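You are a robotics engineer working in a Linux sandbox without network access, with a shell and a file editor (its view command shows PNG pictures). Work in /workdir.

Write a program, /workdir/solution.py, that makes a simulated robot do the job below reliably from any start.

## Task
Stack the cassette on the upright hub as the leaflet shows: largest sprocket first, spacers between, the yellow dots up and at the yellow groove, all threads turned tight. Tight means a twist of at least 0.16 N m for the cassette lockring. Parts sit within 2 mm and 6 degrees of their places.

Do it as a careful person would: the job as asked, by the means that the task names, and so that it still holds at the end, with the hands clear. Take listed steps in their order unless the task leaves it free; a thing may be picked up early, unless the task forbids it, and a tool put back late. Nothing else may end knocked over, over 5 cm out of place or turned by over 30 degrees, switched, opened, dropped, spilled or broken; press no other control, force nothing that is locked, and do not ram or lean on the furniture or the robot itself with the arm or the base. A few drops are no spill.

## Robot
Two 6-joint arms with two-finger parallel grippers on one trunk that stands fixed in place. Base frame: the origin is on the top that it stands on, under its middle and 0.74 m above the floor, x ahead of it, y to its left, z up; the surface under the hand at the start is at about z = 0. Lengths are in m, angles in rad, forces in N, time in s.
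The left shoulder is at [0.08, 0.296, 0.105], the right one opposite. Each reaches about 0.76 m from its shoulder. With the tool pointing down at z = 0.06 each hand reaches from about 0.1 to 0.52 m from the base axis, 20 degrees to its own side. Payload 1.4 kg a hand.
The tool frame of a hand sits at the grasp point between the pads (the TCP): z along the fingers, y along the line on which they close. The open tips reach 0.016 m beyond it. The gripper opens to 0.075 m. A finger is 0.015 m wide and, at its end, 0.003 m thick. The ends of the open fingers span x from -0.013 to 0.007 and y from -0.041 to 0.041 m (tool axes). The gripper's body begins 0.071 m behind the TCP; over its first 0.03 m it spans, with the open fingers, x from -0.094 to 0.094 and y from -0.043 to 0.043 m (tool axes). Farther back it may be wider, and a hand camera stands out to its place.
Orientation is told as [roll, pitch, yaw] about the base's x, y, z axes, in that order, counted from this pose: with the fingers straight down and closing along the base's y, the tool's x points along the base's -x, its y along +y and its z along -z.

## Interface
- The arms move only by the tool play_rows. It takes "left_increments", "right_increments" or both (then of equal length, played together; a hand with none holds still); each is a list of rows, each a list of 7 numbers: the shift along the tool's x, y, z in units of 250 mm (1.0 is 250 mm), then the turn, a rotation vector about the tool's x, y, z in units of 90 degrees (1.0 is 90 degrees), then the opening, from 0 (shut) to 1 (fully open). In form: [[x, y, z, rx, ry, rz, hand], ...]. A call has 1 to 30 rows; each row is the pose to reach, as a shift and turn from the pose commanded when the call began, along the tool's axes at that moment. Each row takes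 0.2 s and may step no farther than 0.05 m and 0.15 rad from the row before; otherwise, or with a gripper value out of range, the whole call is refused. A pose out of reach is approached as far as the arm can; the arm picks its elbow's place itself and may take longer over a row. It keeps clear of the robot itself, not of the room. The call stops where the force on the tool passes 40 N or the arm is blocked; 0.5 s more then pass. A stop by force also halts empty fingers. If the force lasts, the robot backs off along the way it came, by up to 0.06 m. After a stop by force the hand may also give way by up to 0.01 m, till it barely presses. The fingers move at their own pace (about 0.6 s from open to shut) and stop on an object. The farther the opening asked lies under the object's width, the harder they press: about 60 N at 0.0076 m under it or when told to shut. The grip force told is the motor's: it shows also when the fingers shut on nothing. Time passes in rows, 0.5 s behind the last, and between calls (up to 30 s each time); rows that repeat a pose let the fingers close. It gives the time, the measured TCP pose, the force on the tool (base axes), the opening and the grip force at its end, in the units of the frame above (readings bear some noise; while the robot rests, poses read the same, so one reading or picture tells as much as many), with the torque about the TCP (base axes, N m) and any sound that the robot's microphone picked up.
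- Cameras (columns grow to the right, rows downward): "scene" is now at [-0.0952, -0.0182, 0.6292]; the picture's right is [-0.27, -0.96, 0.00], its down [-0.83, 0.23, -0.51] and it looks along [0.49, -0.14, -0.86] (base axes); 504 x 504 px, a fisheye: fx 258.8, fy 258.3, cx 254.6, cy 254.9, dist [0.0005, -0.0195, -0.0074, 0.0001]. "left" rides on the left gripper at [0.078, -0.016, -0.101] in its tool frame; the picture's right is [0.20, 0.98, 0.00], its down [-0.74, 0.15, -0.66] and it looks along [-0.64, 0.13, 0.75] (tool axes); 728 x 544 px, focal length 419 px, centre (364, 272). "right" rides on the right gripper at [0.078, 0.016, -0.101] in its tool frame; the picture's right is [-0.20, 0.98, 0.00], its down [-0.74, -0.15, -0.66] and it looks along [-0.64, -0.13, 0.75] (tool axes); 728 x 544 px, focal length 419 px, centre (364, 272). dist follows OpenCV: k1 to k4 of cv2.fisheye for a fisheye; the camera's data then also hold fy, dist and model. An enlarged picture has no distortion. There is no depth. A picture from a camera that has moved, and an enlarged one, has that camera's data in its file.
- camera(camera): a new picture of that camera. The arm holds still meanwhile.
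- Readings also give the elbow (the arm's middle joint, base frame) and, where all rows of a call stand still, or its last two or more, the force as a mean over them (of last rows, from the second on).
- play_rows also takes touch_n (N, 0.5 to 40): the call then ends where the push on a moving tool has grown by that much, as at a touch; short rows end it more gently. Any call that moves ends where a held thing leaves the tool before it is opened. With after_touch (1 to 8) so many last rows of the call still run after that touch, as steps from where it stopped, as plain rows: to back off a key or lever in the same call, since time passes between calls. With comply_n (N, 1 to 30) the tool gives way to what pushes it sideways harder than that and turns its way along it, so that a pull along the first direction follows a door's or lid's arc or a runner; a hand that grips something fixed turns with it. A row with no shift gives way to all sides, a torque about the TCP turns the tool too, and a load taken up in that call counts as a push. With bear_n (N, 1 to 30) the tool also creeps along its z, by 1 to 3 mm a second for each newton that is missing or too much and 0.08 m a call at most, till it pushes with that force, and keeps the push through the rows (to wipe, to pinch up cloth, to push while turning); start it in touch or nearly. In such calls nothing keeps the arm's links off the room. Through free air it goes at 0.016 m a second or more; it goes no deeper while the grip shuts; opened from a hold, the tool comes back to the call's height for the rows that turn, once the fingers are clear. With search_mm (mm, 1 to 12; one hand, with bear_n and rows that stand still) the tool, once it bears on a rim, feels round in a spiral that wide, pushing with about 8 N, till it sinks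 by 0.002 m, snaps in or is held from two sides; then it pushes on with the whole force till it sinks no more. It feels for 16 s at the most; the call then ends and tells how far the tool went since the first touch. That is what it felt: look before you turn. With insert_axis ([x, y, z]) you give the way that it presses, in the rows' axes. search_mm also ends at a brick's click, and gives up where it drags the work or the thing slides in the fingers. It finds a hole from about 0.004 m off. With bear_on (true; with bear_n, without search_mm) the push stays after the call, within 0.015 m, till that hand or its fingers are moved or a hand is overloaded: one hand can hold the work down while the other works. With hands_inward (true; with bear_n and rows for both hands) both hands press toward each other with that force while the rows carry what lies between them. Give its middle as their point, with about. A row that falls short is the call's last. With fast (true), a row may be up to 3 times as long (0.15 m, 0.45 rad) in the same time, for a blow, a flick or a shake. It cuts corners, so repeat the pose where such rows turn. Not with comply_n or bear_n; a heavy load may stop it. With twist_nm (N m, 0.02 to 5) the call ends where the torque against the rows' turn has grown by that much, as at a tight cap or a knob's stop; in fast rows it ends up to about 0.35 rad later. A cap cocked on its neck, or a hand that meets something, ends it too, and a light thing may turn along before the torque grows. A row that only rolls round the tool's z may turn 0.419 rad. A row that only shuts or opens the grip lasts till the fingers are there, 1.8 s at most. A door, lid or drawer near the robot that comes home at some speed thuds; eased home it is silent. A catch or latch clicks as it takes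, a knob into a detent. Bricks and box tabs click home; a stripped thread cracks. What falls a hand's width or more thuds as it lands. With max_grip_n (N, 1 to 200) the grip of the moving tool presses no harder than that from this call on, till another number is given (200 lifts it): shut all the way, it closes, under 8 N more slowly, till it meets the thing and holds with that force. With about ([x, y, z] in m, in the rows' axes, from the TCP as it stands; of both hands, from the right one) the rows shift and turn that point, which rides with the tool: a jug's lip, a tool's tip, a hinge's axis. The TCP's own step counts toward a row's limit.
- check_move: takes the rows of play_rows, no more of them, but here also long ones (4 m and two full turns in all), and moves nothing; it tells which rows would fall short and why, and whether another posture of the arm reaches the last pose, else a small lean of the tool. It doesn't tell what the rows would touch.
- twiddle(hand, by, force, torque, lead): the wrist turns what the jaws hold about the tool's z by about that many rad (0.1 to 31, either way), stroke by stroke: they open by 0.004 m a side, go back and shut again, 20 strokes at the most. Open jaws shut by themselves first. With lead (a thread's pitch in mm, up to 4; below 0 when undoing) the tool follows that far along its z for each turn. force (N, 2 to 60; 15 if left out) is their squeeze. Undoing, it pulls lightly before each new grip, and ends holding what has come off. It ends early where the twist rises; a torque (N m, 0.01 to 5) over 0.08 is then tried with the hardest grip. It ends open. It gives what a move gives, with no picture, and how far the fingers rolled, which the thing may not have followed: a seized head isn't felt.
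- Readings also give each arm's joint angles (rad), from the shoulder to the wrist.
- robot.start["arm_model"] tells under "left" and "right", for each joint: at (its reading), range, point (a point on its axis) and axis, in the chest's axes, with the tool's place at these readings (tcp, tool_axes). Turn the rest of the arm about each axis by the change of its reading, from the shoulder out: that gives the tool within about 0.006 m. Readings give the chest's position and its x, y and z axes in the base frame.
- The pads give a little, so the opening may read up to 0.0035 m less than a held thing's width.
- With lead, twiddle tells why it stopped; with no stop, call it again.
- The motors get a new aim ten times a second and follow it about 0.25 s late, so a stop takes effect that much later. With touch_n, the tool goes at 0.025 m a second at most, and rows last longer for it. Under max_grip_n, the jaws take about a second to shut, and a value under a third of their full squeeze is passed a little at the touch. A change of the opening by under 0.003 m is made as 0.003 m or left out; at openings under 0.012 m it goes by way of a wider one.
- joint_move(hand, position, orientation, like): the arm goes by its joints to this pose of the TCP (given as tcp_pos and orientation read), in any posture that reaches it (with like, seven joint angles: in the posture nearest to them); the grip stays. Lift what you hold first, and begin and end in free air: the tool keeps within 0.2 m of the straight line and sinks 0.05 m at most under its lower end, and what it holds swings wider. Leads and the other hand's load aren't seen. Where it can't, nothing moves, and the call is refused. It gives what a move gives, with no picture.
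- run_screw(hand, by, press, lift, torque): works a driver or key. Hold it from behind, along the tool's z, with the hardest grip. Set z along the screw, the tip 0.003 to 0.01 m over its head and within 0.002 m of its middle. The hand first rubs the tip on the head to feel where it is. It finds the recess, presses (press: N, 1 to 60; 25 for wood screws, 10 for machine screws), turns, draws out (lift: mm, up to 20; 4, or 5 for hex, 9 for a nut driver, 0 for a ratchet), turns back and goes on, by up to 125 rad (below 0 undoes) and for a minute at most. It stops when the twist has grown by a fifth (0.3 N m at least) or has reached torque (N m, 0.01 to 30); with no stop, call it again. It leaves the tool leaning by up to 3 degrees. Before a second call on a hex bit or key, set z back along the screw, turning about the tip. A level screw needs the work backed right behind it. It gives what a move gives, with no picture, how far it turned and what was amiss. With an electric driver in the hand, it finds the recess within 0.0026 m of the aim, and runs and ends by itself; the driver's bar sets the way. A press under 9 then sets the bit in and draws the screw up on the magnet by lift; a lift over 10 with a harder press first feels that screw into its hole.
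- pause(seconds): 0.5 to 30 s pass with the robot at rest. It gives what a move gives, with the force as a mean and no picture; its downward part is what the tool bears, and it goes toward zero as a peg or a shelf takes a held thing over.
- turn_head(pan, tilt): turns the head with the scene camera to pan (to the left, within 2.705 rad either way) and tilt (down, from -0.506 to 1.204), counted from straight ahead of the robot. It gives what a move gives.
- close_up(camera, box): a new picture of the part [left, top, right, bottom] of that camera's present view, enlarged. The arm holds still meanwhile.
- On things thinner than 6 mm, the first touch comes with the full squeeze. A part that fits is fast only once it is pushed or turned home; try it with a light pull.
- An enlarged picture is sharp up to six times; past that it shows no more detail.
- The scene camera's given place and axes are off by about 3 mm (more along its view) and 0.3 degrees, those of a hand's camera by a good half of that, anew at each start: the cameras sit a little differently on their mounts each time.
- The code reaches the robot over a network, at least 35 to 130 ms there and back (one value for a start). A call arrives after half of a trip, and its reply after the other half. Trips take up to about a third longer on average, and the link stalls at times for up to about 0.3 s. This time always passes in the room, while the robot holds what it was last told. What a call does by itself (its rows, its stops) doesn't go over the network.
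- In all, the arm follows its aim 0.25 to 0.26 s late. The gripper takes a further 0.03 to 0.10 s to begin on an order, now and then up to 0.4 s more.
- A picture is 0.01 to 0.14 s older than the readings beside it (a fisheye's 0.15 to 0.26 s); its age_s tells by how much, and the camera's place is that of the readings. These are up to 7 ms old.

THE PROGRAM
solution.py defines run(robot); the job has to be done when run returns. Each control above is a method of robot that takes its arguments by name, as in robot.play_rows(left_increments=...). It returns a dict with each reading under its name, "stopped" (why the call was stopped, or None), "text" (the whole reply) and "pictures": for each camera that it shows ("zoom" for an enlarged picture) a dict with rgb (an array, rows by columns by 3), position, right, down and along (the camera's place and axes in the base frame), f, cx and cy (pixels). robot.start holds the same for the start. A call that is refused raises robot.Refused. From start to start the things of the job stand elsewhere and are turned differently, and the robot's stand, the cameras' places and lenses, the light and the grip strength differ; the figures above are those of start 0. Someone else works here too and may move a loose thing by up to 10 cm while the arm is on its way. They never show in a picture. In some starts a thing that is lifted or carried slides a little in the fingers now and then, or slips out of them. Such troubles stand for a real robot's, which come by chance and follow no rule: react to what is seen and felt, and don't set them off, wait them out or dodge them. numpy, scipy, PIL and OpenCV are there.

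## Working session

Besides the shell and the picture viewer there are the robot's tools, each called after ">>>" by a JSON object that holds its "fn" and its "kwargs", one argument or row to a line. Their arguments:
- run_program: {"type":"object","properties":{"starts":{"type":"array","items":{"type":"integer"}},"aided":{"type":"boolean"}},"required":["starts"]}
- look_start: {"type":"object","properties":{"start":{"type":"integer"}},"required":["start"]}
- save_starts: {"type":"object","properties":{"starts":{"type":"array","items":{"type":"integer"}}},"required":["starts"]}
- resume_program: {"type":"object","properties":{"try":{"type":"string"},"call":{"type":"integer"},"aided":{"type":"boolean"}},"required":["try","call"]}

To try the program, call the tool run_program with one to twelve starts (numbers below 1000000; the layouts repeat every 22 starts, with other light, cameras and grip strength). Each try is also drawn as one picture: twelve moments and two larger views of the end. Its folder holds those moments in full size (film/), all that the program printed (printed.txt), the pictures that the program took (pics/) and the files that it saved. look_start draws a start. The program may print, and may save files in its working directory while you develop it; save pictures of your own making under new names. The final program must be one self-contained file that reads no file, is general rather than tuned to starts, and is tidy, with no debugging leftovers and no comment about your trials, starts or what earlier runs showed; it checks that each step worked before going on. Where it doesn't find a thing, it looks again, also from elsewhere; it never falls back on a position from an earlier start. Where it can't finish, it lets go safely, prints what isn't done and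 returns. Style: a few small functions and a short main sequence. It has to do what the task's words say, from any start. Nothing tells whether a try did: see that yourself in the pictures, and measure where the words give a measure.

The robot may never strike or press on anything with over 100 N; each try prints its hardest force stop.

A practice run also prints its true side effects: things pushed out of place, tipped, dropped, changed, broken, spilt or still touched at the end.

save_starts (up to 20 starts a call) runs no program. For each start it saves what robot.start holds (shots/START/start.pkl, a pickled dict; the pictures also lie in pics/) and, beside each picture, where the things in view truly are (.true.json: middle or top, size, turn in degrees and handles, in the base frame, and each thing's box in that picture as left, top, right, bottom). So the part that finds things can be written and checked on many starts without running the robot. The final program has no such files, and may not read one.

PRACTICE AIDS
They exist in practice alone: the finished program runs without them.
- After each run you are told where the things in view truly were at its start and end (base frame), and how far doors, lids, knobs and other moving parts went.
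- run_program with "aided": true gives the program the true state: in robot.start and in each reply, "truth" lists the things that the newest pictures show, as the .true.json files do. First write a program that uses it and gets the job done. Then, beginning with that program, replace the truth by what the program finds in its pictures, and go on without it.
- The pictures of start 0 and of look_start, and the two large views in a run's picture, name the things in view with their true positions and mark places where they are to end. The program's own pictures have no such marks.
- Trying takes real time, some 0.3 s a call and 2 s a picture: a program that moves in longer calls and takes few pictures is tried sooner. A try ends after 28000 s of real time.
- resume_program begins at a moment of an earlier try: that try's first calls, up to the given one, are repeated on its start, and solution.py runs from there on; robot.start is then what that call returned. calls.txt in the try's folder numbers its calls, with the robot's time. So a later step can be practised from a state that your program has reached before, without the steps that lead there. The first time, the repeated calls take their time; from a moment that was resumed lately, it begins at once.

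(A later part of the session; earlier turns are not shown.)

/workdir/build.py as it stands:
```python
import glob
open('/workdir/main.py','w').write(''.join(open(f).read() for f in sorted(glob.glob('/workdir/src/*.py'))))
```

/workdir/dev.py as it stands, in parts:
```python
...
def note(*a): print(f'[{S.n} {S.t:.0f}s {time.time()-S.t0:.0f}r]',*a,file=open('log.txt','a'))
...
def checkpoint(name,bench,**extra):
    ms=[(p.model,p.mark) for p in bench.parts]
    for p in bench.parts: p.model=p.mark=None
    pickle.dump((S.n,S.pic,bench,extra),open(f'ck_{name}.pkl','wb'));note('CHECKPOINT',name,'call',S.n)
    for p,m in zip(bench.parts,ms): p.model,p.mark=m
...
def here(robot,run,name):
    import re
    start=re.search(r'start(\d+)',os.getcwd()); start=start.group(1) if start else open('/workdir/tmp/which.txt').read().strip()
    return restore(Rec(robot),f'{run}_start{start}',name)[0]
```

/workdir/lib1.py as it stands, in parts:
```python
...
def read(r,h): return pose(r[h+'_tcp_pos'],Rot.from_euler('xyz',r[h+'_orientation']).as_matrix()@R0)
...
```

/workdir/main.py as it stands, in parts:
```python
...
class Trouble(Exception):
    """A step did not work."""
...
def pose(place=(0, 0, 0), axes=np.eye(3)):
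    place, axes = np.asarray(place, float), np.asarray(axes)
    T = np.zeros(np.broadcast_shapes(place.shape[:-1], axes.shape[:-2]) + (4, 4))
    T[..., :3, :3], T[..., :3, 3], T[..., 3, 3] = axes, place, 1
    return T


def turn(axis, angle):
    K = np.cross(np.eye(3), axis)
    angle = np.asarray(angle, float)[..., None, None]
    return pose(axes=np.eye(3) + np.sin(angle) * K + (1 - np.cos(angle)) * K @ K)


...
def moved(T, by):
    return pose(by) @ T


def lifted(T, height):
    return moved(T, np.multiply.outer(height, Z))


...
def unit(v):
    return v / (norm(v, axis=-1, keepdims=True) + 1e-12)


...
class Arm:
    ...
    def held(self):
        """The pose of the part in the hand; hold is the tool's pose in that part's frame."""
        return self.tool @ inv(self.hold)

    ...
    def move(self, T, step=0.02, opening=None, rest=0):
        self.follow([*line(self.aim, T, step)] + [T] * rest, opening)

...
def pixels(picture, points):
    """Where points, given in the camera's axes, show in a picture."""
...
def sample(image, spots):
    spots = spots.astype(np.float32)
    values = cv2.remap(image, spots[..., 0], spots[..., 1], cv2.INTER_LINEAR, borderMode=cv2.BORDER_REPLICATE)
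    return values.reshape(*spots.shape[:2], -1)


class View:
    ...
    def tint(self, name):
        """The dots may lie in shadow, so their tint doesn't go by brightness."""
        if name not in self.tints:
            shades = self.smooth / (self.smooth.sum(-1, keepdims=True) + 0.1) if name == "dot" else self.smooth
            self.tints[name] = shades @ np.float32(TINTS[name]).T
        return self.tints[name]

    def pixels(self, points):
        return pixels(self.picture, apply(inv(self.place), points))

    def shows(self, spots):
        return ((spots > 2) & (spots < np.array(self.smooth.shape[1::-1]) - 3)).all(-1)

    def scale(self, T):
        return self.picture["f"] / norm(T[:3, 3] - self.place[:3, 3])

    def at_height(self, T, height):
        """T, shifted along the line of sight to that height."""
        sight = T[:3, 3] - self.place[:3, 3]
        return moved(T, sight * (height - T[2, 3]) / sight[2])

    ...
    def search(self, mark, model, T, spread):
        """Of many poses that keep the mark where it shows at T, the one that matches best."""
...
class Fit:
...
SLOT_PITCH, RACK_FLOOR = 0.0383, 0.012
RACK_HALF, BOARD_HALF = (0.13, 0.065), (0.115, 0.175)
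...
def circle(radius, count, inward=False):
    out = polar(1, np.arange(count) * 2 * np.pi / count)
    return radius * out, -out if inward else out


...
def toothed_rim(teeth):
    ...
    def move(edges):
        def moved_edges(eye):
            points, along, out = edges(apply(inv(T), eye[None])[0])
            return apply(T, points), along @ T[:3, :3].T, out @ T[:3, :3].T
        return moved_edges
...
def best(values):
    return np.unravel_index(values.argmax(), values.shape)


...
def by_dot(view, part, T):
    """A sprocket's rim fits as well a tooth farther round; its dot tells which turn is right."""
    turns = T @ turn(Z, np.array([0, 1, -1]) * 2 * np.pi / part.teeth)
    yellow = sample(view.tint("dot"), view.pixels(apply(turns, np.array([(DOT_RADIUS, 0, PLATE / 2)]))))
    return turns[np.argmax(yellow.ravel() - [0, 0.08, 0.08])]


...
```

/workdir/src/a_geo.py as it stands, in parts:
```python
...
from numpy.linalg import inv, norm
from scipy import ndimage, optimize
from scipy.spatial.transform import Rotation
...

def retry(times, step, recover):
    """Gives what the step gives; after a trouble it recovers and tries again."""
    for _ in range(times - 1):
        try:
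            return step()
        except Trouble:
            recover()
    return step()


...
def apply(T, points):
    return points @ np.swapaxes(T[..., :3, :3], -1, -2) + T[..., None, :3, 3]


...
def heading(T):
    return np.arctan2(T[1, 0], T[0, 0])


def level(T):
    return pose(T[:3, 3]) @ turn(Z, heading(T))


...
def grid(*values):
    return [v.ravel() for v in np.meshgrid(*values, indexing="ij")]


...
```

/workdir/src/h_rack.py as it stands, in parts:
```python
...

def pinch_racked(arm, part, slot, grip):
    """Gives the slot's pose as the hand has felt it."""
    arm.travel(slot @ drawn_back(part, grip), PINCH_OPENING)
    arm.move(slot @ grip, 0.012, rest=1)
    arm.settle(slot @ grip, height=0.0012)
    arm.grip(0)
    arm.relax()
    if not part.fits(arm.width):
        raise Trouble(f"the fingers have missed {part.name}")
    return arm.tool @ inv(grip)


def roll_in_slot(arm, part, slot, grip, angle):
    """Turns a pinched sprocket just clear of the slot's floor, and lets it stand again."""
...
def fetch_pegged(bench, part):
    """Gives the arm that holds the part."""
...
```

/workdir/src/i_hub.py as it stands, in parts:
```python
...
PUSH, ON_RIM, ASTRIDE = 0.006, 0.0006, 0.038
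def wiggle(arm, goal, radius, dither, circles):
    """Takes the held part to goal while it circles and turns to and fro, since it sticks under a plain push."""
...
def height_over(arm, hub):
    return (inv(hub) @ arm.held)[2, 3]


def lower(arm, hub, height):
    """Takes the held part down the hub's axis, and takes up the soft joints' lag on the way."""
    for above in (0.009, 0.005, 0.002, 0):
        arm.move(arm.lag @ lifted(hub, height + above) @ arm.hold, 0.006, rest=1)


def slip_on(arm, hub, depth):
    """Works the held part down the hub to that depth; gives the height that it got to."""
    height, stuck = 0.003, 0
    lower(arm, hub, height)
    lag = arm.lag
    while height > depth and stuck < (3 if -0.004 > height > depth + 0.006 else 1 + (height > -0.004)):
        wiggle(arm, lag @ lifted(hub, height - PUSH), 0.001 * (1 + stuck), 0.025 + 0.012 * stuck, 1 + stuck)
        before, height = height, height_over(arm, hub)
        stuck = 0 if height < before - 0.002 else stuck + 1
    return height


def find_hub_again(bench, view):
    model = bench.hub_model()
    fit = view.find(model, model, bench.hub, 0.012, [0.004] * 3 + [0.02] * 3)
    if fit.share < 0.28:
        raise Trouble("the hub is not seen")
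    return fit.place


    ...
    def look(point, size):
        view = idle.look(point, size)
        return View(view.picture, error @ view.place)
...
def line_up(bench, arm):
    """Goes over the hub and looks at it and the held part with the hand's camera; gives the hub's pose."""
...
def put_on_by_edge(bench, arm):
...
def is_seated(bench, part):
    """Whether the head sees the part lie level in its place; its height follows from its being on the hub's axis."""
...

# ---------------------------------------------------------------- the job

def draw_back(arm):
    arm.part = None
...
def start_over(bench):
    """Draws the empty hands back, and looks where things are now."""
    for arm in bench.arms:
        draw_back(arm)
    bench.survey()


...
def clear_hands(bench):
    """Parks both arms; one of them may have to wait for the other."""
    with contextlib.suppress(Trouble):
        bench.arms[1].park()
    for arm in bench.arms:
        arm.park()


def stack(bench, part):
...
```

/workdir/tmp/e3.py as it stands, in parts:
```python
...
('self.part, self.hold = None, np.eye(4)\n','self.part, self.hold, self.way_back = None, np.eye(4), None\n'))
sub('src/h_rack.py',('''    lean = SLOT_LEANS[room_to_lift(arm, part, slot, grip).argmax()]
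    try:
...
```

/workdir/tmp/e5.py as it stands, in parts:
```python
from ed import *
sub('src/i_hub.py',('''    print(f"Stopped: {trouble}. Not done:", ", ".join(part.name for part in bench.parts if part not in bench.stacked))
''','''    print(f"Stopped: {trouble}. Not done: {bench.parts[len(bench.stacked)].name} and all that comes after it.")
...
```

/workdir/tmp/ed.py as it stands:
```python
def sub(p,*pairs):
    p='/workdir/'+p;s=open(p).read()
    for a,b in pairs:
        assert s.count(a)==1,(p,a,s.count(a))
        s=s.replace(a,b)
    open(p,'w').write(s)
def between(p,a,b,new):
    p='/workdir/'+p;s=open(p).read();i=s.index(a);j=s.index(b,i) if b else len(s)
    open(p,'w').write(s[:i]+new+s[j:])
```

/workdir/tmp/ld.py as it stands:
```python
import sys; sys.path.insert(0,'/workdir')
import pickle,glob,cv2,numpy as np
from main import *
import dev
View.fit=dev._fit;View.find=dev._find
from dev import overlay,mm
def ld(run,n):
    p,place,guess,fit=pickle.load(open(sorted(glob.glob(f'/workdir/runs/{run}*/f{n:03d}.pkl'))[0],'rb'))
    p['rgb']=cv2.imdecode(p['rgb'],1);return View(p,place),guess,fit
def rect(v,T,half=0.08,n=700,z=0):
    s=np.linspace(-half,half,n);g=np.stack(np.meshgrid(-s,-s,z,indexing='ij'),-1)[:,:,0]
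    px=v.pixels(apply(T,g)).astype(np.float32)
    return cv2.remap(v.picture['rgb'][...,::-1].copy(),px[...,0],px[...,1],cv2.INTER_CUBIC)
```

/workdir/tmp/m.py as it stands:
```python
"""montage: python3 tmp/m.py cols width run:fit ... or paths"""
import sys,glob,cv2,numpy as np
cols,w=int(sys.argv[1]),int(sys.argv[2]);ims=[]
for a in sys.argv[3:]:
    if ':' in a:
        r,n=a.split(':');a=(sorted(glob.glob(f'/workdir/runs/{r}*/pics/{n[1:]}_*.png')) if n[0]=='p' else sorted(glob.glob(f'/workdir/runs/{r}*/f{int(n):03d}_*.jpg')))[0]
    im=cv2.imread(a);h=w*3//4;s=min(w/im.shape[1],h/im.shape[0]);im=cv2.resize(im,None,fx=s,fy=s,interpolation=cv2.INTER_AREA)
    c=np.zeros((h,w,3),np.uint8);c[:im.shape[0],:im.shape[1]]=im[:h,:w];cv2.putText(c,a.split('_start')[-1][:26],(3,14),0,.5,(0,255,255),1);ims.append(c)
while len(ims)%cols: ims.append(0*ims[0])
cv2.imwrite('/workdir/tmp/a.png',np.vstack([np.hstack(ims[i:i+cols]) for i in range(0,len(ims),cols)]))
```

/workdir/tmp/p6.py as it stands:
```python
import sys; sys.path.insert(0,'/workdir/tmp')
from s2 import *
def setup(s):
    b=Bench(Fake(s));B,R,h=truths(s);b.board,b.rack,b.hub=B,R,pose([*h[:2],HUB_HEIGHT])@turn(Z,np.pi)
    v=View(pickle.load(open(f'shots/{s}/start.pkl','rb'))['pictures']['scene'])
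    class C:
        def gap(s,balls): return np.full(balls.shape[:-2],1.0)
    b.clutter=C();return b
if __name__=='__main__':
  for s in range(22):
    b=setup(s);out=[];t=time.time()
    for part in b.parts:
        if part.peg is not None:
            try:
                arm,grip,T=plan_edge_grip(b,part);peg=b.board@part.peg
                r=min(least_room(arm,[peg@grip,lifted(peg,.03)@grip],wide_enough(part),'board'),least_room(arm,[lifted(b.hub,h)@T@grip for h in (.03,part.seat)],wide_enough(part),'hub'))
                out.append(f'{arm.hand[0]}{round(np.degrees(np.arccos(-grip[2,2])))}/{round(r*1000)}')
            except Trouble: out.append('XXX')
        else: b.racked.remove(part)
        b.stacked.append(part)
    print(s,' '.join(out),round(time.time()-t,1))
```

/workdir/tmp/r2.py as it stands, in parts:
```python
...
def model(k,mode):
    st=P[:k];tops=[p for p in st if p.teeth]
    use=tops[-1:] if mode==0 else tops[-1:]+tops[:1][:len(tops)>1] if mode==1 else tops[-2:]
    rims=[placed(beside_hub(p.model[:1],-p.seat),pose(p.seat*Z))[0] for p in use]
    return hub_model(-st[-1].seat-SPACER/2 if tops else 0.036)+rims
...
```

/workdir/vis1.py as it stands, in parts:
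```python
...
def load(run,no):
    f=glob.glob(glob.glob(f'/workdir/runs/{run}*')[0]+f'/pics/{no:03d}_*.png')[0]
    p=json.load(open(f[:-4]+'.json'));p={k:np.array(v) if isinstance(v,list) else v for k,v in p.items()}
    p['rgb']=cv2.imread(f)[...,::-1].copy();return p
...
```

```bash
cd /workdir; cut -c1-200 runs/049*/log.txt | tail -42
```

```text
[432 0s 787r] plan the 14 tooth sprocket left lean 25 head 129 turn 0 0.1
[435 954s 794r] f075 spot_flat share 0.62 off [ 5.3 -2.2  6.1] [ 1.3 -0.9 -0.6] at [ 174.  -161.    28.8]
[449 971s 807r] f076 line_up share 0.56 off [-0.2 -0.5 -0.3] [ 2.  -1.9 -1.2] at [309.2  13.3 185.3]
[449 971s 807r] f077 find_hub_again share 0.5 off [-1.   0.6 -0.9] [ 0.7 -1.1  0.2] at [310.5  12.2 161.1]
[458 996s 825r] A [0 0] -> 0 [[0.5, 1.6, 1.4], [-1.0, 0.8, 1.5], [-0.1, 0.4, 1.7], [-0.0, 0.0, 1.8], [-0.1, 0.2, 1.5]]
[468 1018s 844r] A [0 0] -> 4 [[-0.8, 1.2, 1.5], [-0.7, 1.4, 1.6], [-0.8, 0.3, 1.2], [1.5, -0.2, -3.1]]
[478 1040s 863r] A [1.2 0. ] -> 4 [[0.6, 1.9, 1.2], [-0.3, 1.4, 1.5], [0.2, 0.3, 1.4], [1.6, -0.2, -3.3]]
[488 1062s 882r] A [0.6 1. ] -> 4 [[0.4, 2.5, 1.5], [-0.7, 2.1, 1.8], [-0.5, 1.2, 1.9], [2.0, -0.0, -2.0]]
[499 1089s 902r] A [-0.6  1. ] -> 5 [[-2.6, 1.1, 1.4], [-0.8, 2.2, 1.4], [-1.3, 1.8, 1.6], [-0.9, 0.3, 1.6], [0.8, -0.5, -3.1]]
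[509 1112s 919r] A [-1.2  0. ] -> 4 [[-1.6, 0.5, 1.4], [-2.7, 1.0, 1.4], [-2.1, -0.0, 1.6], [-0.3, -1.5, -3.0]]
[520 1139s 939r] A [-0.6 -1. ] -> 0 [[-1.3, 0.2, 1.2], [-0.8, 0.7, 1.2], [-2.0, -1.2, 1.5], [0.2, -1.6, 1.3], [-0.2, -0.1, 1.1]]
[529 1156s 952r] A [ 0.6 -1. ] -> 3 [[-0.8, -0.9, 1.4], [0.6, 1.4, 1.2], [0.8, -1.2, -2.2]]
[533 1161s 956r] f078 line_up share 0.63 off [-0.   0.4  0.1] [-0.6 -0.2  0. ] at [308.6  13.  186. ]
[533 1161s 957r] f079 find_hub_again share 0.52 off [-0.   1.5 -0.6] [ 0.6 -0.5  0.2] at [309.5  11.3 161.3]
[540 1178s 969r] B [0 0] -> 3 [[0.7, 0.6, 1.6], [-1.4, 1.1, 1.2], [0.2, -0.9, -2.2]]
[549 1198s 985r] B [0 0] -> 3 [[-0.9, 0.1, 1.1], [-1.5, 1.9, 1.5], [-0.3, -1.5, -1.9]]
[557 1213s 996r] B [1.2 0. ] -> 2 [[0.2, -1.0, 1.5], [0.6, -0.6, -1.6]]
[567 1239s 1017r] B [0.6 1. ] -> 4 [[0.4, 1.9, 1.4], [0.2, 2.2, 1.5], [1.1, 1.3, 1.4], [0.5, -0.6, -3.0]]
[577 1265s 1039r] B [-0.6  1. ] -> 4 [[-1.3, 1.6, 1.5], [-1.3, 1.6, 1.7], [-0.3, 1.6, 1.8], [0.3, -0.2, -1.3]]
[587 1291s 1060r] B [-1.2  0. ] -> 4 [[-1.4, 1.4, 1.5], [-1.6, 0.9, 1.7], [-0.9, -0.3, 1.3], [-0.3, -1.2, -2.2]]
[596 1310s 1076r] B [-0.6 -1. ] -> 3 [[-0.2, 0.3, 1.2], [-1.2, -0.1, 1.1], [-0.7, -1.9, -2.2]]
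[604 1325s 1089r] B [ 0.6 -1. ] -> 2 [[0.5, -0.8, -0.2], [0.3, -0.9, -4.7]]
[608 1330s 1094r] f080 line_up share 0.61 off [ 0.1 -0.1 -0.1] [-0.1 -0.3 -0. ] at [308.5  14.  185.1]
[608 1330s 1095r] f081 find_hub_again share 0.53 off [ 0.   1.3 -0.7] [ 0.4 -1.   0.3] at [309.5  11.5 161.3]
```

```bash
cd /workdir/tmp && cat > d3.py <<'E'
from ld import *
import re,glob,collections
res=collections.defaultdict(list)
for r in sorted(glob.glob('/workdir/runs/045*')+glob.glob('/workdir/runs/041*')):
    name=None
    for l in open(r+'/log.txt'):
        m=re.search(r'plan (the \d\d|spacer \d|the lock)',l)
        if m: name=m.group(1);first=None;rim=np.nan
        if re.search(r'plan \d\d',l): name=None
        if not name: continue
        m=re.search(r'f(\d+) find_hub_again',l)
        if m: _,cam,g,hub=pickle.load(open(f'{r}/f{m.group(1)}.pkl','rb'));first=None
        m=re.search(r'\] rim (\S+)',l)
        if m: rim=float(m.group(1))
        m=re.search(r'wiggle \d part \[([^\]]*)\]',l)
        if m: p=np.array(list(map(float,m.group(1).split())));first=p if first is None else first
        if 'slip_on' in l and p[2]<(-2.5 if np.isnan(rim) else rim-1.2):
            c=(inv(hub)@cam)[:3,3];u=unit(c[:2]);res[name].append((p[:2]@u,p[0]*-u[1]+p[1]*u[0],rim,np.degrees(np.arctan2(c[2],norm(c[:2]))),first[2]))
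for k,v in res.items():
    v=np.array(v);print(k,len(v),'toward cam',v[:,0].mean().round(2),v[:,0].std().round(2),'side',v[:,1].mean().round(2),v[:,1].std().round(2),'rim',np.nanmean(v[:,2]).round(2),np.nanstd(v[:,2]).round(2),'elev',v[:,3].mean().round(),'first z',np.sort(v[:,4]).round(0).astype(int).tolist())
E
python3 -W ignore d3.py
```

```text
spacer 1 16 toward cam -1.25 0.32 side 0.42 0.53 rim nan nan elev 39.0 first z [-4, -4, -3, -3, -3, -3, -3, -3, -3, -3, -2, -2, -2, -2, -1, 1]
spacer 2 16 toward cam -1.2 0.3 side 0.11 0.53 rim nan nan elev 39.0 first z [-4, -4, -4, -3, -3, -3, -3, -3, -3, -2, -2, -2, -2, -2, -1, -1]
spacer 3 16 toward cam -1.14 0.31 side 0.2 0.5 rim nan nan elev 39.0 first z [-5, -4, -3, -3, -3, -3, -3, -2, -2, -2, -2, -1, -1, -1, -1, 1]
spacer 4 16 toward cam -1.05 0.34 side 0.29 0.64 rim nan nan elev 39.0 first z [-3, -3, -3, -3, -3, -2, -2, -2, -1, -1, -1, -1, -1, -1, -1, 0]
spacer 5 16 toward cam -1.03 0.34 side 0.31 0.72 rim nan nan elev 33.0 first z [-4, -4, -3, -3, -2, -2, -2, -2, -2, -2, -2, -2, -1, -1, 0, 1]
spacer 6 16 toward cam -1.02 0.38 side 0.3 0.62 rim nan nan elev 35.0 first z [-4, -4, -4, -3, -3, -3, -3, -3, -2, -2, -2, -2, -2, -2, -1, 1]
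spacer 7 16 toward cam -1.42 0.48 side 0.28 0.54 rim nan nan elev 35.0 first z [-4, -4, -3, -3, -2, -2, -2, -2, -2, -2, -1, -1, -1, -1, -1, 0]
the 14 14 toward cam -0.79 0.47 side 0.34 0.61 rim nan nan elev 42.0 first z [-4, -3, -3, -2, -2, -2, -2, -1, -1, 0, 0, 0, 0, 1]
spacer 8 19 toward cam -1.08 0.47 side -0.02 0.56 rim 0.92 0.16 elev 38.0 first z [-4, -4, -3, -3, -3, -3, -3, -2, -2, -2, -2, -2, -2, -1, -1, -1, -1, -1, 1]
the 12 13 toward cam -0.89 0.61 side 0.16 0.75 rim 0.9 0.29 elev 40.0 first z [-4, -3, -3, -2, -2, -2, -2, -2, -2, -2, -1, 0, 0]
the 11 13 toward cam -1.55 0.46 side 0.36 0.45 rim 0.77 0.52 elev 39.0 first z [-2, -2, -1, -1, -1, -1, -1, 0, 0, 0, 0, 1, 1]
spacer 9 8 toward cam -1.08 0.3 side -0.06 0.25 rim 0.92 0.36 elev 40.0 first z [-2, -2, -2, -2, -2, -2, -1, 0]
```

```bash
cd /workdir && python3 - <<'E'
import sys; sys.path.insert(0,'/workdir/tmp')
from ed import *
sub('src/h_rack.py',('''def pinch_racked(arm, part, slot, grip):
    """Gives the slot's pose as the hand has felt it."""''','''def plumb(part, T):
    """T, tipped about the sprocket's foot till it stands upright."""
    foot = pose(-part.radius * X)
    return T @ foot @ turn(Y, -np.arctan2(T[2, 2], T[2, 0])) @ inv(foot)


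def pinch_racked(arm, part, slot, grip):
    """Pinches a sprocket and stands it up, since it would wedge where it leans; gives the slot's pose as felt."""'''),
('''        raise Trouble(f"the fingers have missed {part.name}")
    return arm.tool @ inv(grip)
''','''        raise Trouble(f"the fingers have missed {part.name}")
    slot = plumb(part, arm.tool @ inv(grip))
    arm.move(slot @ grip, 0.004)
    return slot
'''))
between('src/i_hub.py','def slip_on','def find_hub_again','''def slip_on(arm, hub, depth):
    """Works the held part down the hub to that depth; gives the height that it got to.

    While the part rests on the hub's rim, the circles grow and are kept round the middle."""
    height, stuck = 0.003, 0
    lower(arm, hub, height)
    lag, push = arm.lag, PUSH
    while height > depth and stuck < (1 if height < min(depth + 0.006, -0.004) else 4):
        wiggle(arm, lag @ lifted(hub, height - push), 0.001 * (1 + stuck), 0.025 + 0.008 * stuck, 1 + stuck)
        before, height = height, height_over(arm, hub)
        stuck, on_rim = 0 if height < before - 0.002 else stuck + 1, height > -0.001
        lag, push = moved(lag, (hub - arm.held)[:3, 3] * (on_rim, on_rim, 0)), PUSH - 0.002 * on_rim
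    return height


''')
E
python3 build.py
cat > tmp/sol_ins.py <<'E'
import sys; sys.path.insert(0,'/workdir')
from dev import *
import dev
W=main.wiggle.__closure__ and [c.cell_contents for c in main.wiggle.__closure__ if callable(c.cell_contents)][0]
def up(arm,hub):
    W(arm,lifted(pose(arm.held[:3,3],hub[:3,:3]),0.009),0.0007,0.02,1);arm.move(lifted(hub,0.016)@arm.hold,0.006)
def run(robot):
    bench=here(robot,'045','14');part=bench.parts[14]
    arm=main.fetch_pegged(bench,part)
    for i in range(2):
        hub=line_up(bench,arm)
        for off in [(0,0)]*2+[(1.2*np.cos(a),1.2*np.sin(a)) for a in np.arange(4)*np.pi/2+i*.78]:
            note('TRY',np.round(off,1));main.slip_on(arm,hub@pose([off[0]/1000,off[1]/1000,0]),-0.003)
            up(arm,hub)
    main.put_on_by_edge(bench,arm)
    bench.stacked.append(part);clear_hands(bench);main.is_seated(bench,part)
E
cp tmp/sol_ins.py solution.py
```

```text
(no output)
```

>>> {"fn": "resume_program", "kwargs": {
  "try": "045_start262",
  "call": 432
}}

```text
start 262: the program ran to its end; ended at 1289 s after 148 calls; force stops 0; side effects: none; picture: runs/050_start262/film.png
truly, at the start (base frame, m): thirty six tooth sprocket middle [0.394, 0.154, 0.086], turned 90.0 degrees; sprocket spacer middle [0.329, -0.128, 0.027], turned -84.0 degrees; thirty two tooth sprocket middle [0.356, 0.155, 0.078], turned 90.0 degrees; twenty eight tooth sprocket middle [0.318, 0.155, 0.07], turned 90.0 degrees; sprocket spacer middle [0.345, -0.272, 0.027], turned -84.0 degrees; twenty four tooth sprocket middle [0.28, 0.155, 0.062], turned 90.0 degrees; sprocket spacer middle [0.353, -0.343, 0.027], turned -84.0 degrees; twenty one tooth sprocket middle [0.241, 0.155, 0.056], turned 90.0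 degrees; sprocket spacer middle [0.361, -0.415, 0.027], turned -84.0 degrees; eighteen tooth sprocket middle [0.203, 0.156, 0.05], turned 90.0 degrees; sprocket spacer middle [0.263, -0.172, 0.027], turned -84.0 degrees; sixteen tooth sprocket middle [0.165, 0.156, 0.046], turned 90.0 degrees; sprocket spacer middle [0.271, -0.244, 0.027], turned -84.0 degrees; fourteen tooth sprocket middle [0.179, -0.157, 0.025], turned -84.0 degrees; sprocket spacer middle [0.279, -0.315, 0.027], turned -84.0 degrees; twelve tooth sprocket middle [0.189, -0.247, 0.025], turned -84.0 degrees
truly, at the end (base frame, m): thirty six tooth sprocket middle [0.31, 0.015, 0.126], turned -90.0 degrees; thirty two tooth sprocket middle [0.31, 0.015, 0.13], turned -90.0 degrees; twenty eight tooth sprocket middle [0.31, 0.015, 0.134], turned -90.0 degrees; twenty four tooth sprocket middle [0.31, 0.015, 0.138], turned -90.0 degrees; twenty one tooth sprocket middle [0.31, 0.015, 0.142], turned -90.0 degrees; eighteen tooth sprocket middle [0.31, 0.015, 0.145], turned -90.0 degrees; sixteen tooth sprocket middle [0.31, 0.015, 0.149], turned -90.0 degrees; fourteen tooth sprocket middle [0.31, 0.015, 0.153], turned -90.0 degrees; twelve tooth sprocket middle [0.189, -0.246, 0.025], turned -84.0 degrees; eleven tooth sprocket middle [0.199, -0.331, 0.026], turned -84.0 degrees; cassette lockring middle [0.208, -0.415, 0.025], turned -84.0 degrees
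```

```bash
cd /workdir; python3 - <<'E'
import re,glob
o=''
for l in open(glob.glob('/workdir/runs/050*/log.txt')[0]):
    m=re.search(r'wiggle (\d) part (\[[^\]]*\])',l)
    if 'TRY' in l: o+='\n'+l.split('] ',1)[1].strip()+' '
    elif m: o+=m.group(1)+re.sub(' +',' ',m.group(2))
    elif 'STACK' in l or '??' in l or 'line_up' in l: o+='\n'+l.strip()[:150]
print(o)
E
```

```text
[442 965s 17r] f076 line_up share 0.58 off [ 0.1 -0.7  1. ] [ 1.3 -0.2 -0.4] at [308.7  13.  186.6]
TRY [0 0] 1[-1.4 0.8 1.3]2[-0.5 0.8 1.1]3[ 0.7 -0.5 -2.9]1[ 0.8 -0.3 -7.4]
TRY [0 0] 1[-1. 1.8 1.4]2[-0.1 -0.3 1.2]3[ 0.7 -0.7 -1.8]1[ 1.2 -0.2 -7. ]
TRY [1.2 0. ] 1[ 0.1 0.2 -1.6]1[ 0. -0. -6.4]
TRY [0.  1.2] 1[-1.1 1.3 1.2]2[0.2 0.7 1.2]3[ 1. -1.1 -2.3]1[ 0.8 -1.4 -6.9]
TRY [-1.2  0. ] 1[-1.1 0.7 1. ]2[-1.1 1.7 1.5]3[ 1.6 -0.4 -1.7]1[ 2. -0.2 -5.4]
TRY [-0.  -1.2] 1[-0. 1.2 1.1]2[ 1.3 1.2 -2. ]1[ 0.4 0.5 -6.1]
[501 1096s 125r] f078 line_up share 0.63 off [ 0.  -0.   0.3] [-0.4 -0.1 -0.2] at [309.3  14.  187.3]
TRY [0 0] 1[-0.6 1. 1. ]1[-0.7 1.2 0.9]2[-1.1 0.7 1.4]3[-0.2 -1.5 -3.3]
TRY [0 0] 1[-0.6 1.2 1.2]2[-0.3 1. 1.3]3[-0.5 -1.5 -2.1]1[ 0.2 -0.7 -7.4]
TRY [0.9 0.8] 1[-0.8 1. 1.1]2[0.1 0.9 1.1]3[ 0.5 -0.7 1.2]4[-0.4 -1. -1.8]1[-0.3 -1.1 -6. ]
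TRY [-0.8  0.9] 1[-0.9 0.7 1. ]2[-1.2 0.7 1.2]3[1.3 0.1 1.3]4[ 0.2 -1.9 -2.1]1[ 0.7 -1.9 -6.6]
TRY [-0.9 -0.8] 1[-0.7 0.4 1.1]2[-0.7 0.9 1.5]3[ 1. -0. -1.2]1[ 0.4 -0.2 -5.4]
TRY [ 0.8 -0.9] 1[-0.2 0.6 -1.4]1[-0.5 0.5 -6.2]
[565 1252s 247r] f080 line_up share 0.56 off [ 0.4  0.  -0.3] [-0.1 -0.3 -0.4] at [309.   14.1 186.8]1[-1.2 0.6 0.9]1[-0.4 1.6 1.4]2[ 0.6 -0.9 -0.4]3[ 0.5 -0.3 -4.3]1[ 0.9 0. -7.9]1[ 1.1 0.2 -8.1]
[580 1289s 294r] STACKED the 14 tooth sprocket [ 0.  -0.1 -0.7] [ 0.2 -0.3  0.1]
```

```bash
cd /workdir; python3 - <<'E'
import re,glob,numpy as np
for r in sorted(glob.glob('/workdir/runs/045*')+glob.glob('/workdir/runs/041*')):
    g=[];e=[]
    for l in open(r+'/log.txt'):
        m=re.search(r'grip change \[([^\]]*)\] \[([^\]]*)\]',l)
        if m: g.append('%.0f/%.0f'%tuple(np.linalg.norm(np.array(x.split(),float)) for x in m.groups()))
        m=re.search(r'line_up share \S+ off \[([^\]]*)\] \[([^\]]*)\]',l)
        if m: e.append('%.0f/%.0f'%tuple(np.linalg.norm(np.array(x.split(),float)[:n]) for x,n in zip(m.groups(),(3,2))))
    print(r[-3:],' '.join(g),'|',' '.join(e))
E
```

```text
110 1/1 1/1 1/1 3/1 2/1 1/1 3/1 | 1/0 1/1 1/0 1/1 1/1 2/1 0/1 1/1 1/0 0/0 4/1 1/0 1/1 0/0
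111 2/2 4/0 2/1 1/2 1/1 1/1 4/2 | 1/1 1/1 1/1 1/1 0/0 1/1 1/1 1/0 1/0 1/1 1/1 0/1 1/1
115 4/2 3/1 1/1 1/1 4/1 4/1 3/1 | 1/1 1/1 1/1 0/1 2/0 0/0 1/0 1/0 0/1 1/0 1/1 0/0 0/0 1/0 0/0 1/1
119 1/1 2/0 2/0 4/1 4/1 1/1 0/0 0/0 3/1 3/1 | 1/1 2/1 1/1 1/1 1/2 1/1 0/0 1/1 1/1 1/1 1/1 1/1 0/0 1/1 0/0 1/1
123 3/1 5/1 6/4 3/1 1/1 3/1 2/1 | 0/1 1/0 1/0 1/2 1/0 1/0 1/0 1/1 1/1 0/0 0/0 0/0 0/0 0/0
125  | 
126 7/5 8/1 6/1 7/5 9/0 2/0 2/1 2/1 4/2 2/2 2/0 0/1 10/3 5/2 | 0/1 0/3 1/1 0/1 1/1 2/1 1/2 1/1 1/2 2/2 2/1 1/2 1/2
128 2/1 3/1 3/1 4/1 2/2 4/1 4/1 | 1/0 2/2 1/1 1/1 1/0 1/1 1/1
245 7/1 5/5 10/2 5/1 6/1 7/1 5/1 | 1/3 1/1 0/0 1/0 1/1 0/1 0/1 1/1 1/0 0/1 1/1 0/1 0/0
246 2/1 3/1 4/0 1/1 1/2 1/1 1/2 1/1 | 1/1 1/0 1/2 1/1 1/0 1/2 1/1 1/1 1/2 1/1 1/0 1/1 1/2
248 4/2 4/2 6/1 4/2 5/2 4/2 5/2 | 1/1 0/1 0/1 1/1 0/2 1/0 0/1 1/1 0/0 0/0 0/1 1/0 2/1 1/0 0/0
250 2/2 2/1 2/1 3/1 3/1 3/1 3/1 | 1/0 1/0 1/0 1/2 2/1 1/1 1/1 1/1 0/2 0/1 1/1 1/0 1/1
252 1/1 2/2 1/1 2/2 1/2 3/2 3/1 | 0/1 1/0 1/0 1/0 1/2 1/0 1/0 0/1 1/0 1/1 0/0 1/2 1/1
254  | 
256 4/2 4/2 1/2 3/2 2/2 4/2 4/2 | 1/0 1/1 1/2 1/2 0/1 1/1 2/1 1/2 0/0 1/2 1/1 1/3 0/1 0/1
257 2/1 1/1 2/1 3/1 3/1 2/1 1/0 0/2 3/1 | 1/0 1/1 2/1 1/2 1/1 0/1 0/0 1/0 1/1 1/0 0/0 1/1 1/0 1/1
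260 4/1 1/1 1/1 3/2 1/2 1/2 2/2 | 1/1 1/0 1/0 0/0 1/1 2/1 1/1 1/1 2/1 2/1 1/0 2/1 0/2
262 3/2 6/2 4/2 7/2 6/2 7/3 6/2 | 0/1 1/1 1/1 1/1 0/0 0/1 1/1 0/2 0/0 0/0 0/0 0/0 0/0
```

```bash
cd /workdir && cat build.py && cp -r src tmp/src_050 && cp main.py tmp/main_050.py
cat tmp/dry.py; grep -n "board" tmp/*.py | grep -i "top\|0\.01[456]" | head
```

```text
import glob
open('/workdir/main.py','w').write(''.join(open(f).read() for f in sorted(glob.glob('/workdir/src/*.py'))))
"""dry run of the motion planning: python3 tmp/dry.py j4deg layouts..."""
import sys; sys.path.insert(0,'/workdir/tmp')
from p6 import *
import main,traceback,glob,os
class Dummy:
    def __init__(s,*a): s.place=pose([0,0,.6]);s.picture=None
    def find(s,mark,model,guess,*a,**k): return Fit(guess,0.9,np.eye(6)*1e8) 
    def at_height(s,T,h): return T
def home(b):
    for a in b.arms:
        a.part=None;a.told=links(a.base,np.array(PARKED[a.hand]))[-1];T=a.told@DOWN
        b.robot.r[a.hand+'_tcp_pos']=T[:3,3];b.robot.r[a.hand+'_orientation']=Rotation.from_matrix(T[:3,:3]).as_euler('xyz')
    for a in b.arms: a.reply=b.robot.r
def prep(s,j4):
    f=sorted(glob.glob(f'/workdir/runs/*_start{s}/ck_0.pkl'))
    b=setup(s);b.robot.r['text']=''
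    if f:
        try: o=pickle.load(open(f[-1],'rb'))[2];b.clutter=o.clutter
        except Exception: pass
    for a in b.arms: a.error[3]=np.radians(j4)
    home(b)
    return b
if __name__=='__main__':
  j4=float(sys.argv[1]);out=[]
  main.Arm.look=lambda *a,**k:Dummy();main.Bench.look=lambda *a,**k:Dummy()
  main.seen_pinch=lambda arm,looks,*a:(out.append('H') if len(looks)==1 else 0,arm.hold)[1]
  main.is_seated=lambda b,p:True
  main.by_dot=lambda v,p,T:T
  main.feel_rim=lambda *a:0.0016
  main.retry=lambda n,step,rec:step()
  _roll=main.roll_in_slot
  def roll(arm,*a): out.append('~');return _roll(arm,*a)
  main.roll_in_slot=roll
  _grip=main.Arm.grip
  def grip(self,opening,**k):
    _grip(self,opening,**k)
    if opening==0: self.reply[self.hand+'_gripper_width']=cur[0];self.opening=cur[0]
  main.Arm.grip=grip
  for nm in ('put_on_pinched','put_on_by_edge'):
    def w(f):
        def g(b,arm,*a): out.append(arm.hand[0]);return f(b,arm,*a)
        return g
    setattr(main,nm,w(getattr(main,nm)))
  def st(b,arm):
    main.line_up(b,arm);main.lower(arm,b.hub,0.008)
    span=free_turn(room_at_hub(b,arm,arm.part,turn(Z,-STROKE)@arm.hold))
    out.append(f'lock {arm.hand[0]} {np.degrees(span):.0f} lean{np.degrees(np.arccos(-arm.hold[2,2])):.0f}');main.stroke(b,arm)
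  main.start_thread=st
  main.tighten=lambda b,arm:main.let_go(arm,0.023)
  for s in map(int,sys.argv[2:] or range(22)):
    t=time.time();del out[:]
    b=prep(s,j4)
    for part in b.parts:
        cur=[0.0012 if part.peg is None else 2*part.radius-0.001];out.append(' ')
        try: stack(b,part)
        except Trouble as e:
            out.append(f'[{part.name}: {e} @{[x.name for x in traceback.extract_tb(e.__traceback__)][2:]}]')
            if part in b.racked: b.racked.remove(part)
            if part not in b.stacked: b.stacked.append(part)
            home(b)
    print(s,''.join(out),f'rows {b.robot.rows} {time.time()-t:.0f}s',flush=True)
tmp/main_045.py:1053:        at_peg = least_room(arm, [lifted(peg, height) @ grips for height in (0, 0.015, 0.03)], wide_enough(part), "board")
tmp/main_050.py:1053:        at_peg = least_room(arm, [lifted(peg, height) @ grips for height in (0, 0.015, 0.03)], wide_enough(part), "board")
```

```bash
cd /workdir && python3 - <<'E'
import sys; sys.path.insert(0,'/workdir/tmp')
from ed import *
s=open('src/i_hub.py').read()
i=s.index('\n\n# ---------------------------------------------------------------- the job')
open('src/k_job.py','w').write(s[i:]);open('src/i_hub.py','w').write(s[:i])
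sub('src/a_geo.py',('from scipy import ndimage, optimize','from scipy import ndimage, optimize, signal'),
('''def retry(times''','''class Dropped(Exception):
    """A part has left the hand."""


def retry(times'''),
('''def level(T):
    return pose(T[:3, 3]) @ turn(Z, heading(T))
''','''def level(T):
    return pose(T[:3, 3]) @ turn(Z, heading(T)) @ turn(X, np.pi * (T[2, 2] < 0))
'''))
open('src/j_loose.py','w').write('''

# ---------------------------------------------------------------- a part that has gone astray

SEARCH_SIZE = 0.34


def likeliest_place(view, part, middle, taken):
    """Where, round that middle and off the places that are taken, the picture's edges run most like the part's rim."""
    span = np.arange(-SEARCH_SIZE / 2, SEARCH_SIZE / 2, 0.001)
    ground = middle + np.stack(np.meshgrid(span, span, 0, indexing="ij"), -1)[:, :, 0]
    spots = view.pixels(ground)
    ahead, aside = np.gradient(sample(view.tint(part.model[0][0]), spots), axis=(0, 1))
    edges = ((ahead + 1j * aside) ** 2).sum(-1) * view.shows(spots)
    free = norm(spots[:, :, None] - view.pixels(taken), axis=-1).min(-1) > 0.03 * view.scale(pose(middle))
    found = []
    for angle in np.arange(0, 0.0127, 0.0016) / part.radius:
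        points, out = apply(turn(Z, angle), np.array(toothed_rim(part.teeth) if part.teeth else circle(part.radius, 120)))
        rim = np.zeros((161, 161), complex)
        np.add.at(rim, tuple(np.rint(points[:, :2].T * 1000).astype(int) + 80), (out @ (1, 1j, 0)) ** 2)
        score = signal.correlate(edges / (abs(edges) + 0.0004), rim, "same").real * free
        found.append((pose(ground[best(score)]) @ turn(Z, angle), score.max()))
    return max(found, key=lambda candidate: candidate[1])[0]


def find_loose(bench, part):
    """The pose of a part that lies anywhere on the bench, or None."""
    later = [bench.board @ other.peg for other in bench.parts[len(bench.stacked) + 1:] if other.peg is not None]
    taken, found = np.array(later + [lifted(bench.hub, -0.015)])[:, :3, 3], []
    for middle in np.stack(grid((0.15, 0.32, 0.49), np.arange(-0.55, 0.4, 0.18), 0.004), -1):
        view = bench.look(middle, SEARCH_SIZE)
        found.append((view, view.fit(part.rim, likeliest_place(view, part, middle, taken), [0.004] * 3 + [0.06] * 3)))
    view, fit = max(found, key=lambda candidate: candidate[1].share)
    if fit.share < 0.6:
        return None
    T = view.at_height(fit.place, 0.001 + 0.007 * part.threaded)
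    if (abs(inv(bench.board) @ T)[:2, 3] < BOARD_HALF).all():
        T = view.at_height(T, T[2, 3] + RACK_FLOOR)
    if not part.teeth:
        return pose(T[:3, 3], bench.board[:3, :3])
    dotted = by_dot(view, part, T, part.teeth)
    return T @ turn(Y, np.pi) if dotted is None else dotted
''')
E
cat > solution.py <<'E'
import sys; sys.path.insert(0,'/workdir')
from dev import *
def run(robot):
    b=here(robot,'045','end')
    for a in b.arms: a.reply=robot.start;a.told=a.reading;a.barred=[];a.part=None
    start_over(b)
    checkpoint('lost',b)
    for middle in np.stack(grid((0.15, 0.32, 0.49), np.arange(-0.55, 0.4, 0.18), 0.004), -1): b.look(middle,0.34)
E
python3 build.py
```

```text
(no output)
```

>>> {"fn": "resume_program", "kwargs": {
  "try": "045_start254",
  "call": 37
}}

```text
start 254: the program ran to its end; ended at 107 s after 27 calls; force stops 0; side effects: none; picture: runs/051_start254/film.png
truly, at the start (base frame, m): thirty six tooth sprocket middle [0.316, 0.075, 0.086], turned 64.0 degrees; sprocket spacer middle [0.416, -0.262, 0.027], turned -109.0 degrees; thirty two tooth sprocket middle [0.282, 0.092, 0.078], turned 64.0 degrees; sprocket spacer middle [0.392, -0.33, 0.027], turned -109.0 degrees; twenty eight tooth sprocket middle [0.247, 0.109, 0.07], turned 64.0 degrees; sprocket spacer middle [0.368, -0.398, 0.027], turned -109.0 degrees; twenty four tooth sprocket middle [0.213, 0.125, 0.062], turned 64.0 degrees; sprocket spacer middle [0.344, -0.466, 0.027], turned -109.0 degrees; twenty one tooth sprocket middle [0.178, 0.142, 0.056], turned 64.0 degrees; eighteen tooth sprocket middle [0.144, 0.159, 0.05], turned 64.0 degrees; sprocket spacer middle [0.338, -0.273, 0.027], turned -109.0 degrees; sixteen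 tooth sprocket middle [0.11, 0.176, 0.046], turned 64.0 degrees; sprocket spacer middle [0.314, -0.341, 0.027], turned -109.0 degrees; fourteen tooth sprocket middle [0.269, -0.223, 0.025], turned -109.0 degrees; sprocket spacer middle [0.29, -0.409, 0.027], turned -109.0 degrees; twelve tooth sprocket middle [0.239, -0.308, 0.025], turned -109.0 degrees
truly, at the end (base frame, m): thirty six tooth sprocket middle [0.456, 0.027, 0.001], turned -53.0 degrees; thirty two tooth sprocket middle [0.282, 0.092, 0.078], turned 64.0 degrees; twenty eight tooth sprocket middle [0.247, 0.109, 0.07], turned 64.0 degrees; twenty four tooth sprocket middle [0.213, 0.125, 0.062], turned 64.0 degrees; twenty one tooth sprocket middle [0.178, 0.142, 0.057], turned 64.0 degrees; eighteen tooth sprocket middle [0.144, 0.159, 0.051], turned 64.0 degrees; sixteen tooth sprocket middle [0.11, 0.176, 0.047], turned 64.0 degrees; fourteen tooth sprocket middle [0.269, -0.223, 0.025], turned -109.0 degrees; twelve tooth sprocket middle [0.239, -0.308, 0.025], turned -109.0 degrees; eleven tooth sprocket middle [0.211, -0.388, 0.026], turned -109.0 degrees; cassette lockring middle [0.183, -0.468, 0.025], turned -109.0 degrees
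```

```bash
cd /workdir && cat runs/051*/log.txt | cut -c1-150; ls runs/051*/pics | tr '\n' ' '; python3 tmp/m.py 6 260 $(ls runs/051*/pics/*_zoom.png | tail -18); cat tmp/ld.py; grep -n "def load" -A8 *.py tmp/*.py | head -30
```

```text
[52 105s 13r] CHECKPOINT lost call 52
062_scene.json 062_scene.png 063_zoom.json 063_zoom.png 064_zoom.json 064_zoom.png 065_zoom.json 065_zoom.png 066_zoom.json 066_zoom.png 067_zoom.json 067_zoom.png 068_zoom.json 068_zoom.png 069_zoom.json 069_zoom.png 070_zoom.json 070_zoom.png 071_zoom.json 071_zoom.png 072_zoom.json 072_zoom.png 073_zoom.json 073_zoom.png 074_zoom.json 074_zoom.png 075_zoom.json 075_zoom.png 076_zoom.json 076_zoom.png 077_zoom.json 077_zoom.png 078_zoom.json 078_zoom.png 079_zoom.json 079_zoom.png 080_zoom.json 080_zoom.png import sys; sys.path.insert(0,'/workdir')
import pickle,glob,cv2,numpy as np
from main import *
import dev
View.fit=dev._fit;View.find=dev._find
from dev import overlay,mm
def ld(run,n):
    p,place,guess,fit=pickle.load(open(sorted(glob.glob(f'/workdir/runs/{run}*/f{n:03d}.pkl'))[0],'rb'))
    p['rgb']=cv2.imdecode(p['rgb'],1);return View(p,place),guess,fit
def rect(v,T,half=0.08,n=700,z=0):
    s=np.linspace(-half,half,n);g=np.stack(np.meshgrid(-s,-s,z,indexing='ij'),-1)[:,:,0]
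    px=v.pixels(apply(T,g)).astype(np.float32)
    return cv2.remap(v.picture['rgb'][...,::-1].copy(),px[...,0],px[...,1],cv2.INTER_CUBIC)
vis1.py:3:def load(run,no):
vis1.py-4-    f=glob.glob(glob.glob(f'/workdir/runs/{run}*')[0]+f'/pics/{no:03d}_*.png')[0]
vis1.py-5-    p=json.load(open(f[:-4]+'.json'));p={k:np.array(v) if isinstance(v,list) else v for k,v in p.items()}
vis1.py-6-    p['rgb']=cv2.imread(f)[...,::-1].copy();return p
vis1.py-7-def campose(p):
vis1.py-8-    u,_,v=np.linalg.svd(np.c_[p['right'],p['down'],p['along']]);return pose(p['position'],u@v)
vis1.py-9-def apply(T,X): return X@T[:3,:3].T+T[:3,3]
vis1.py-10-def twist(x): return pose(x[:3],Rot.from_rotvec(x[3:]).as_matrix())
vis1.py-11-def untwist(T): return np.r_[T[:3,3],rotvec(T[:3,:3])]
```

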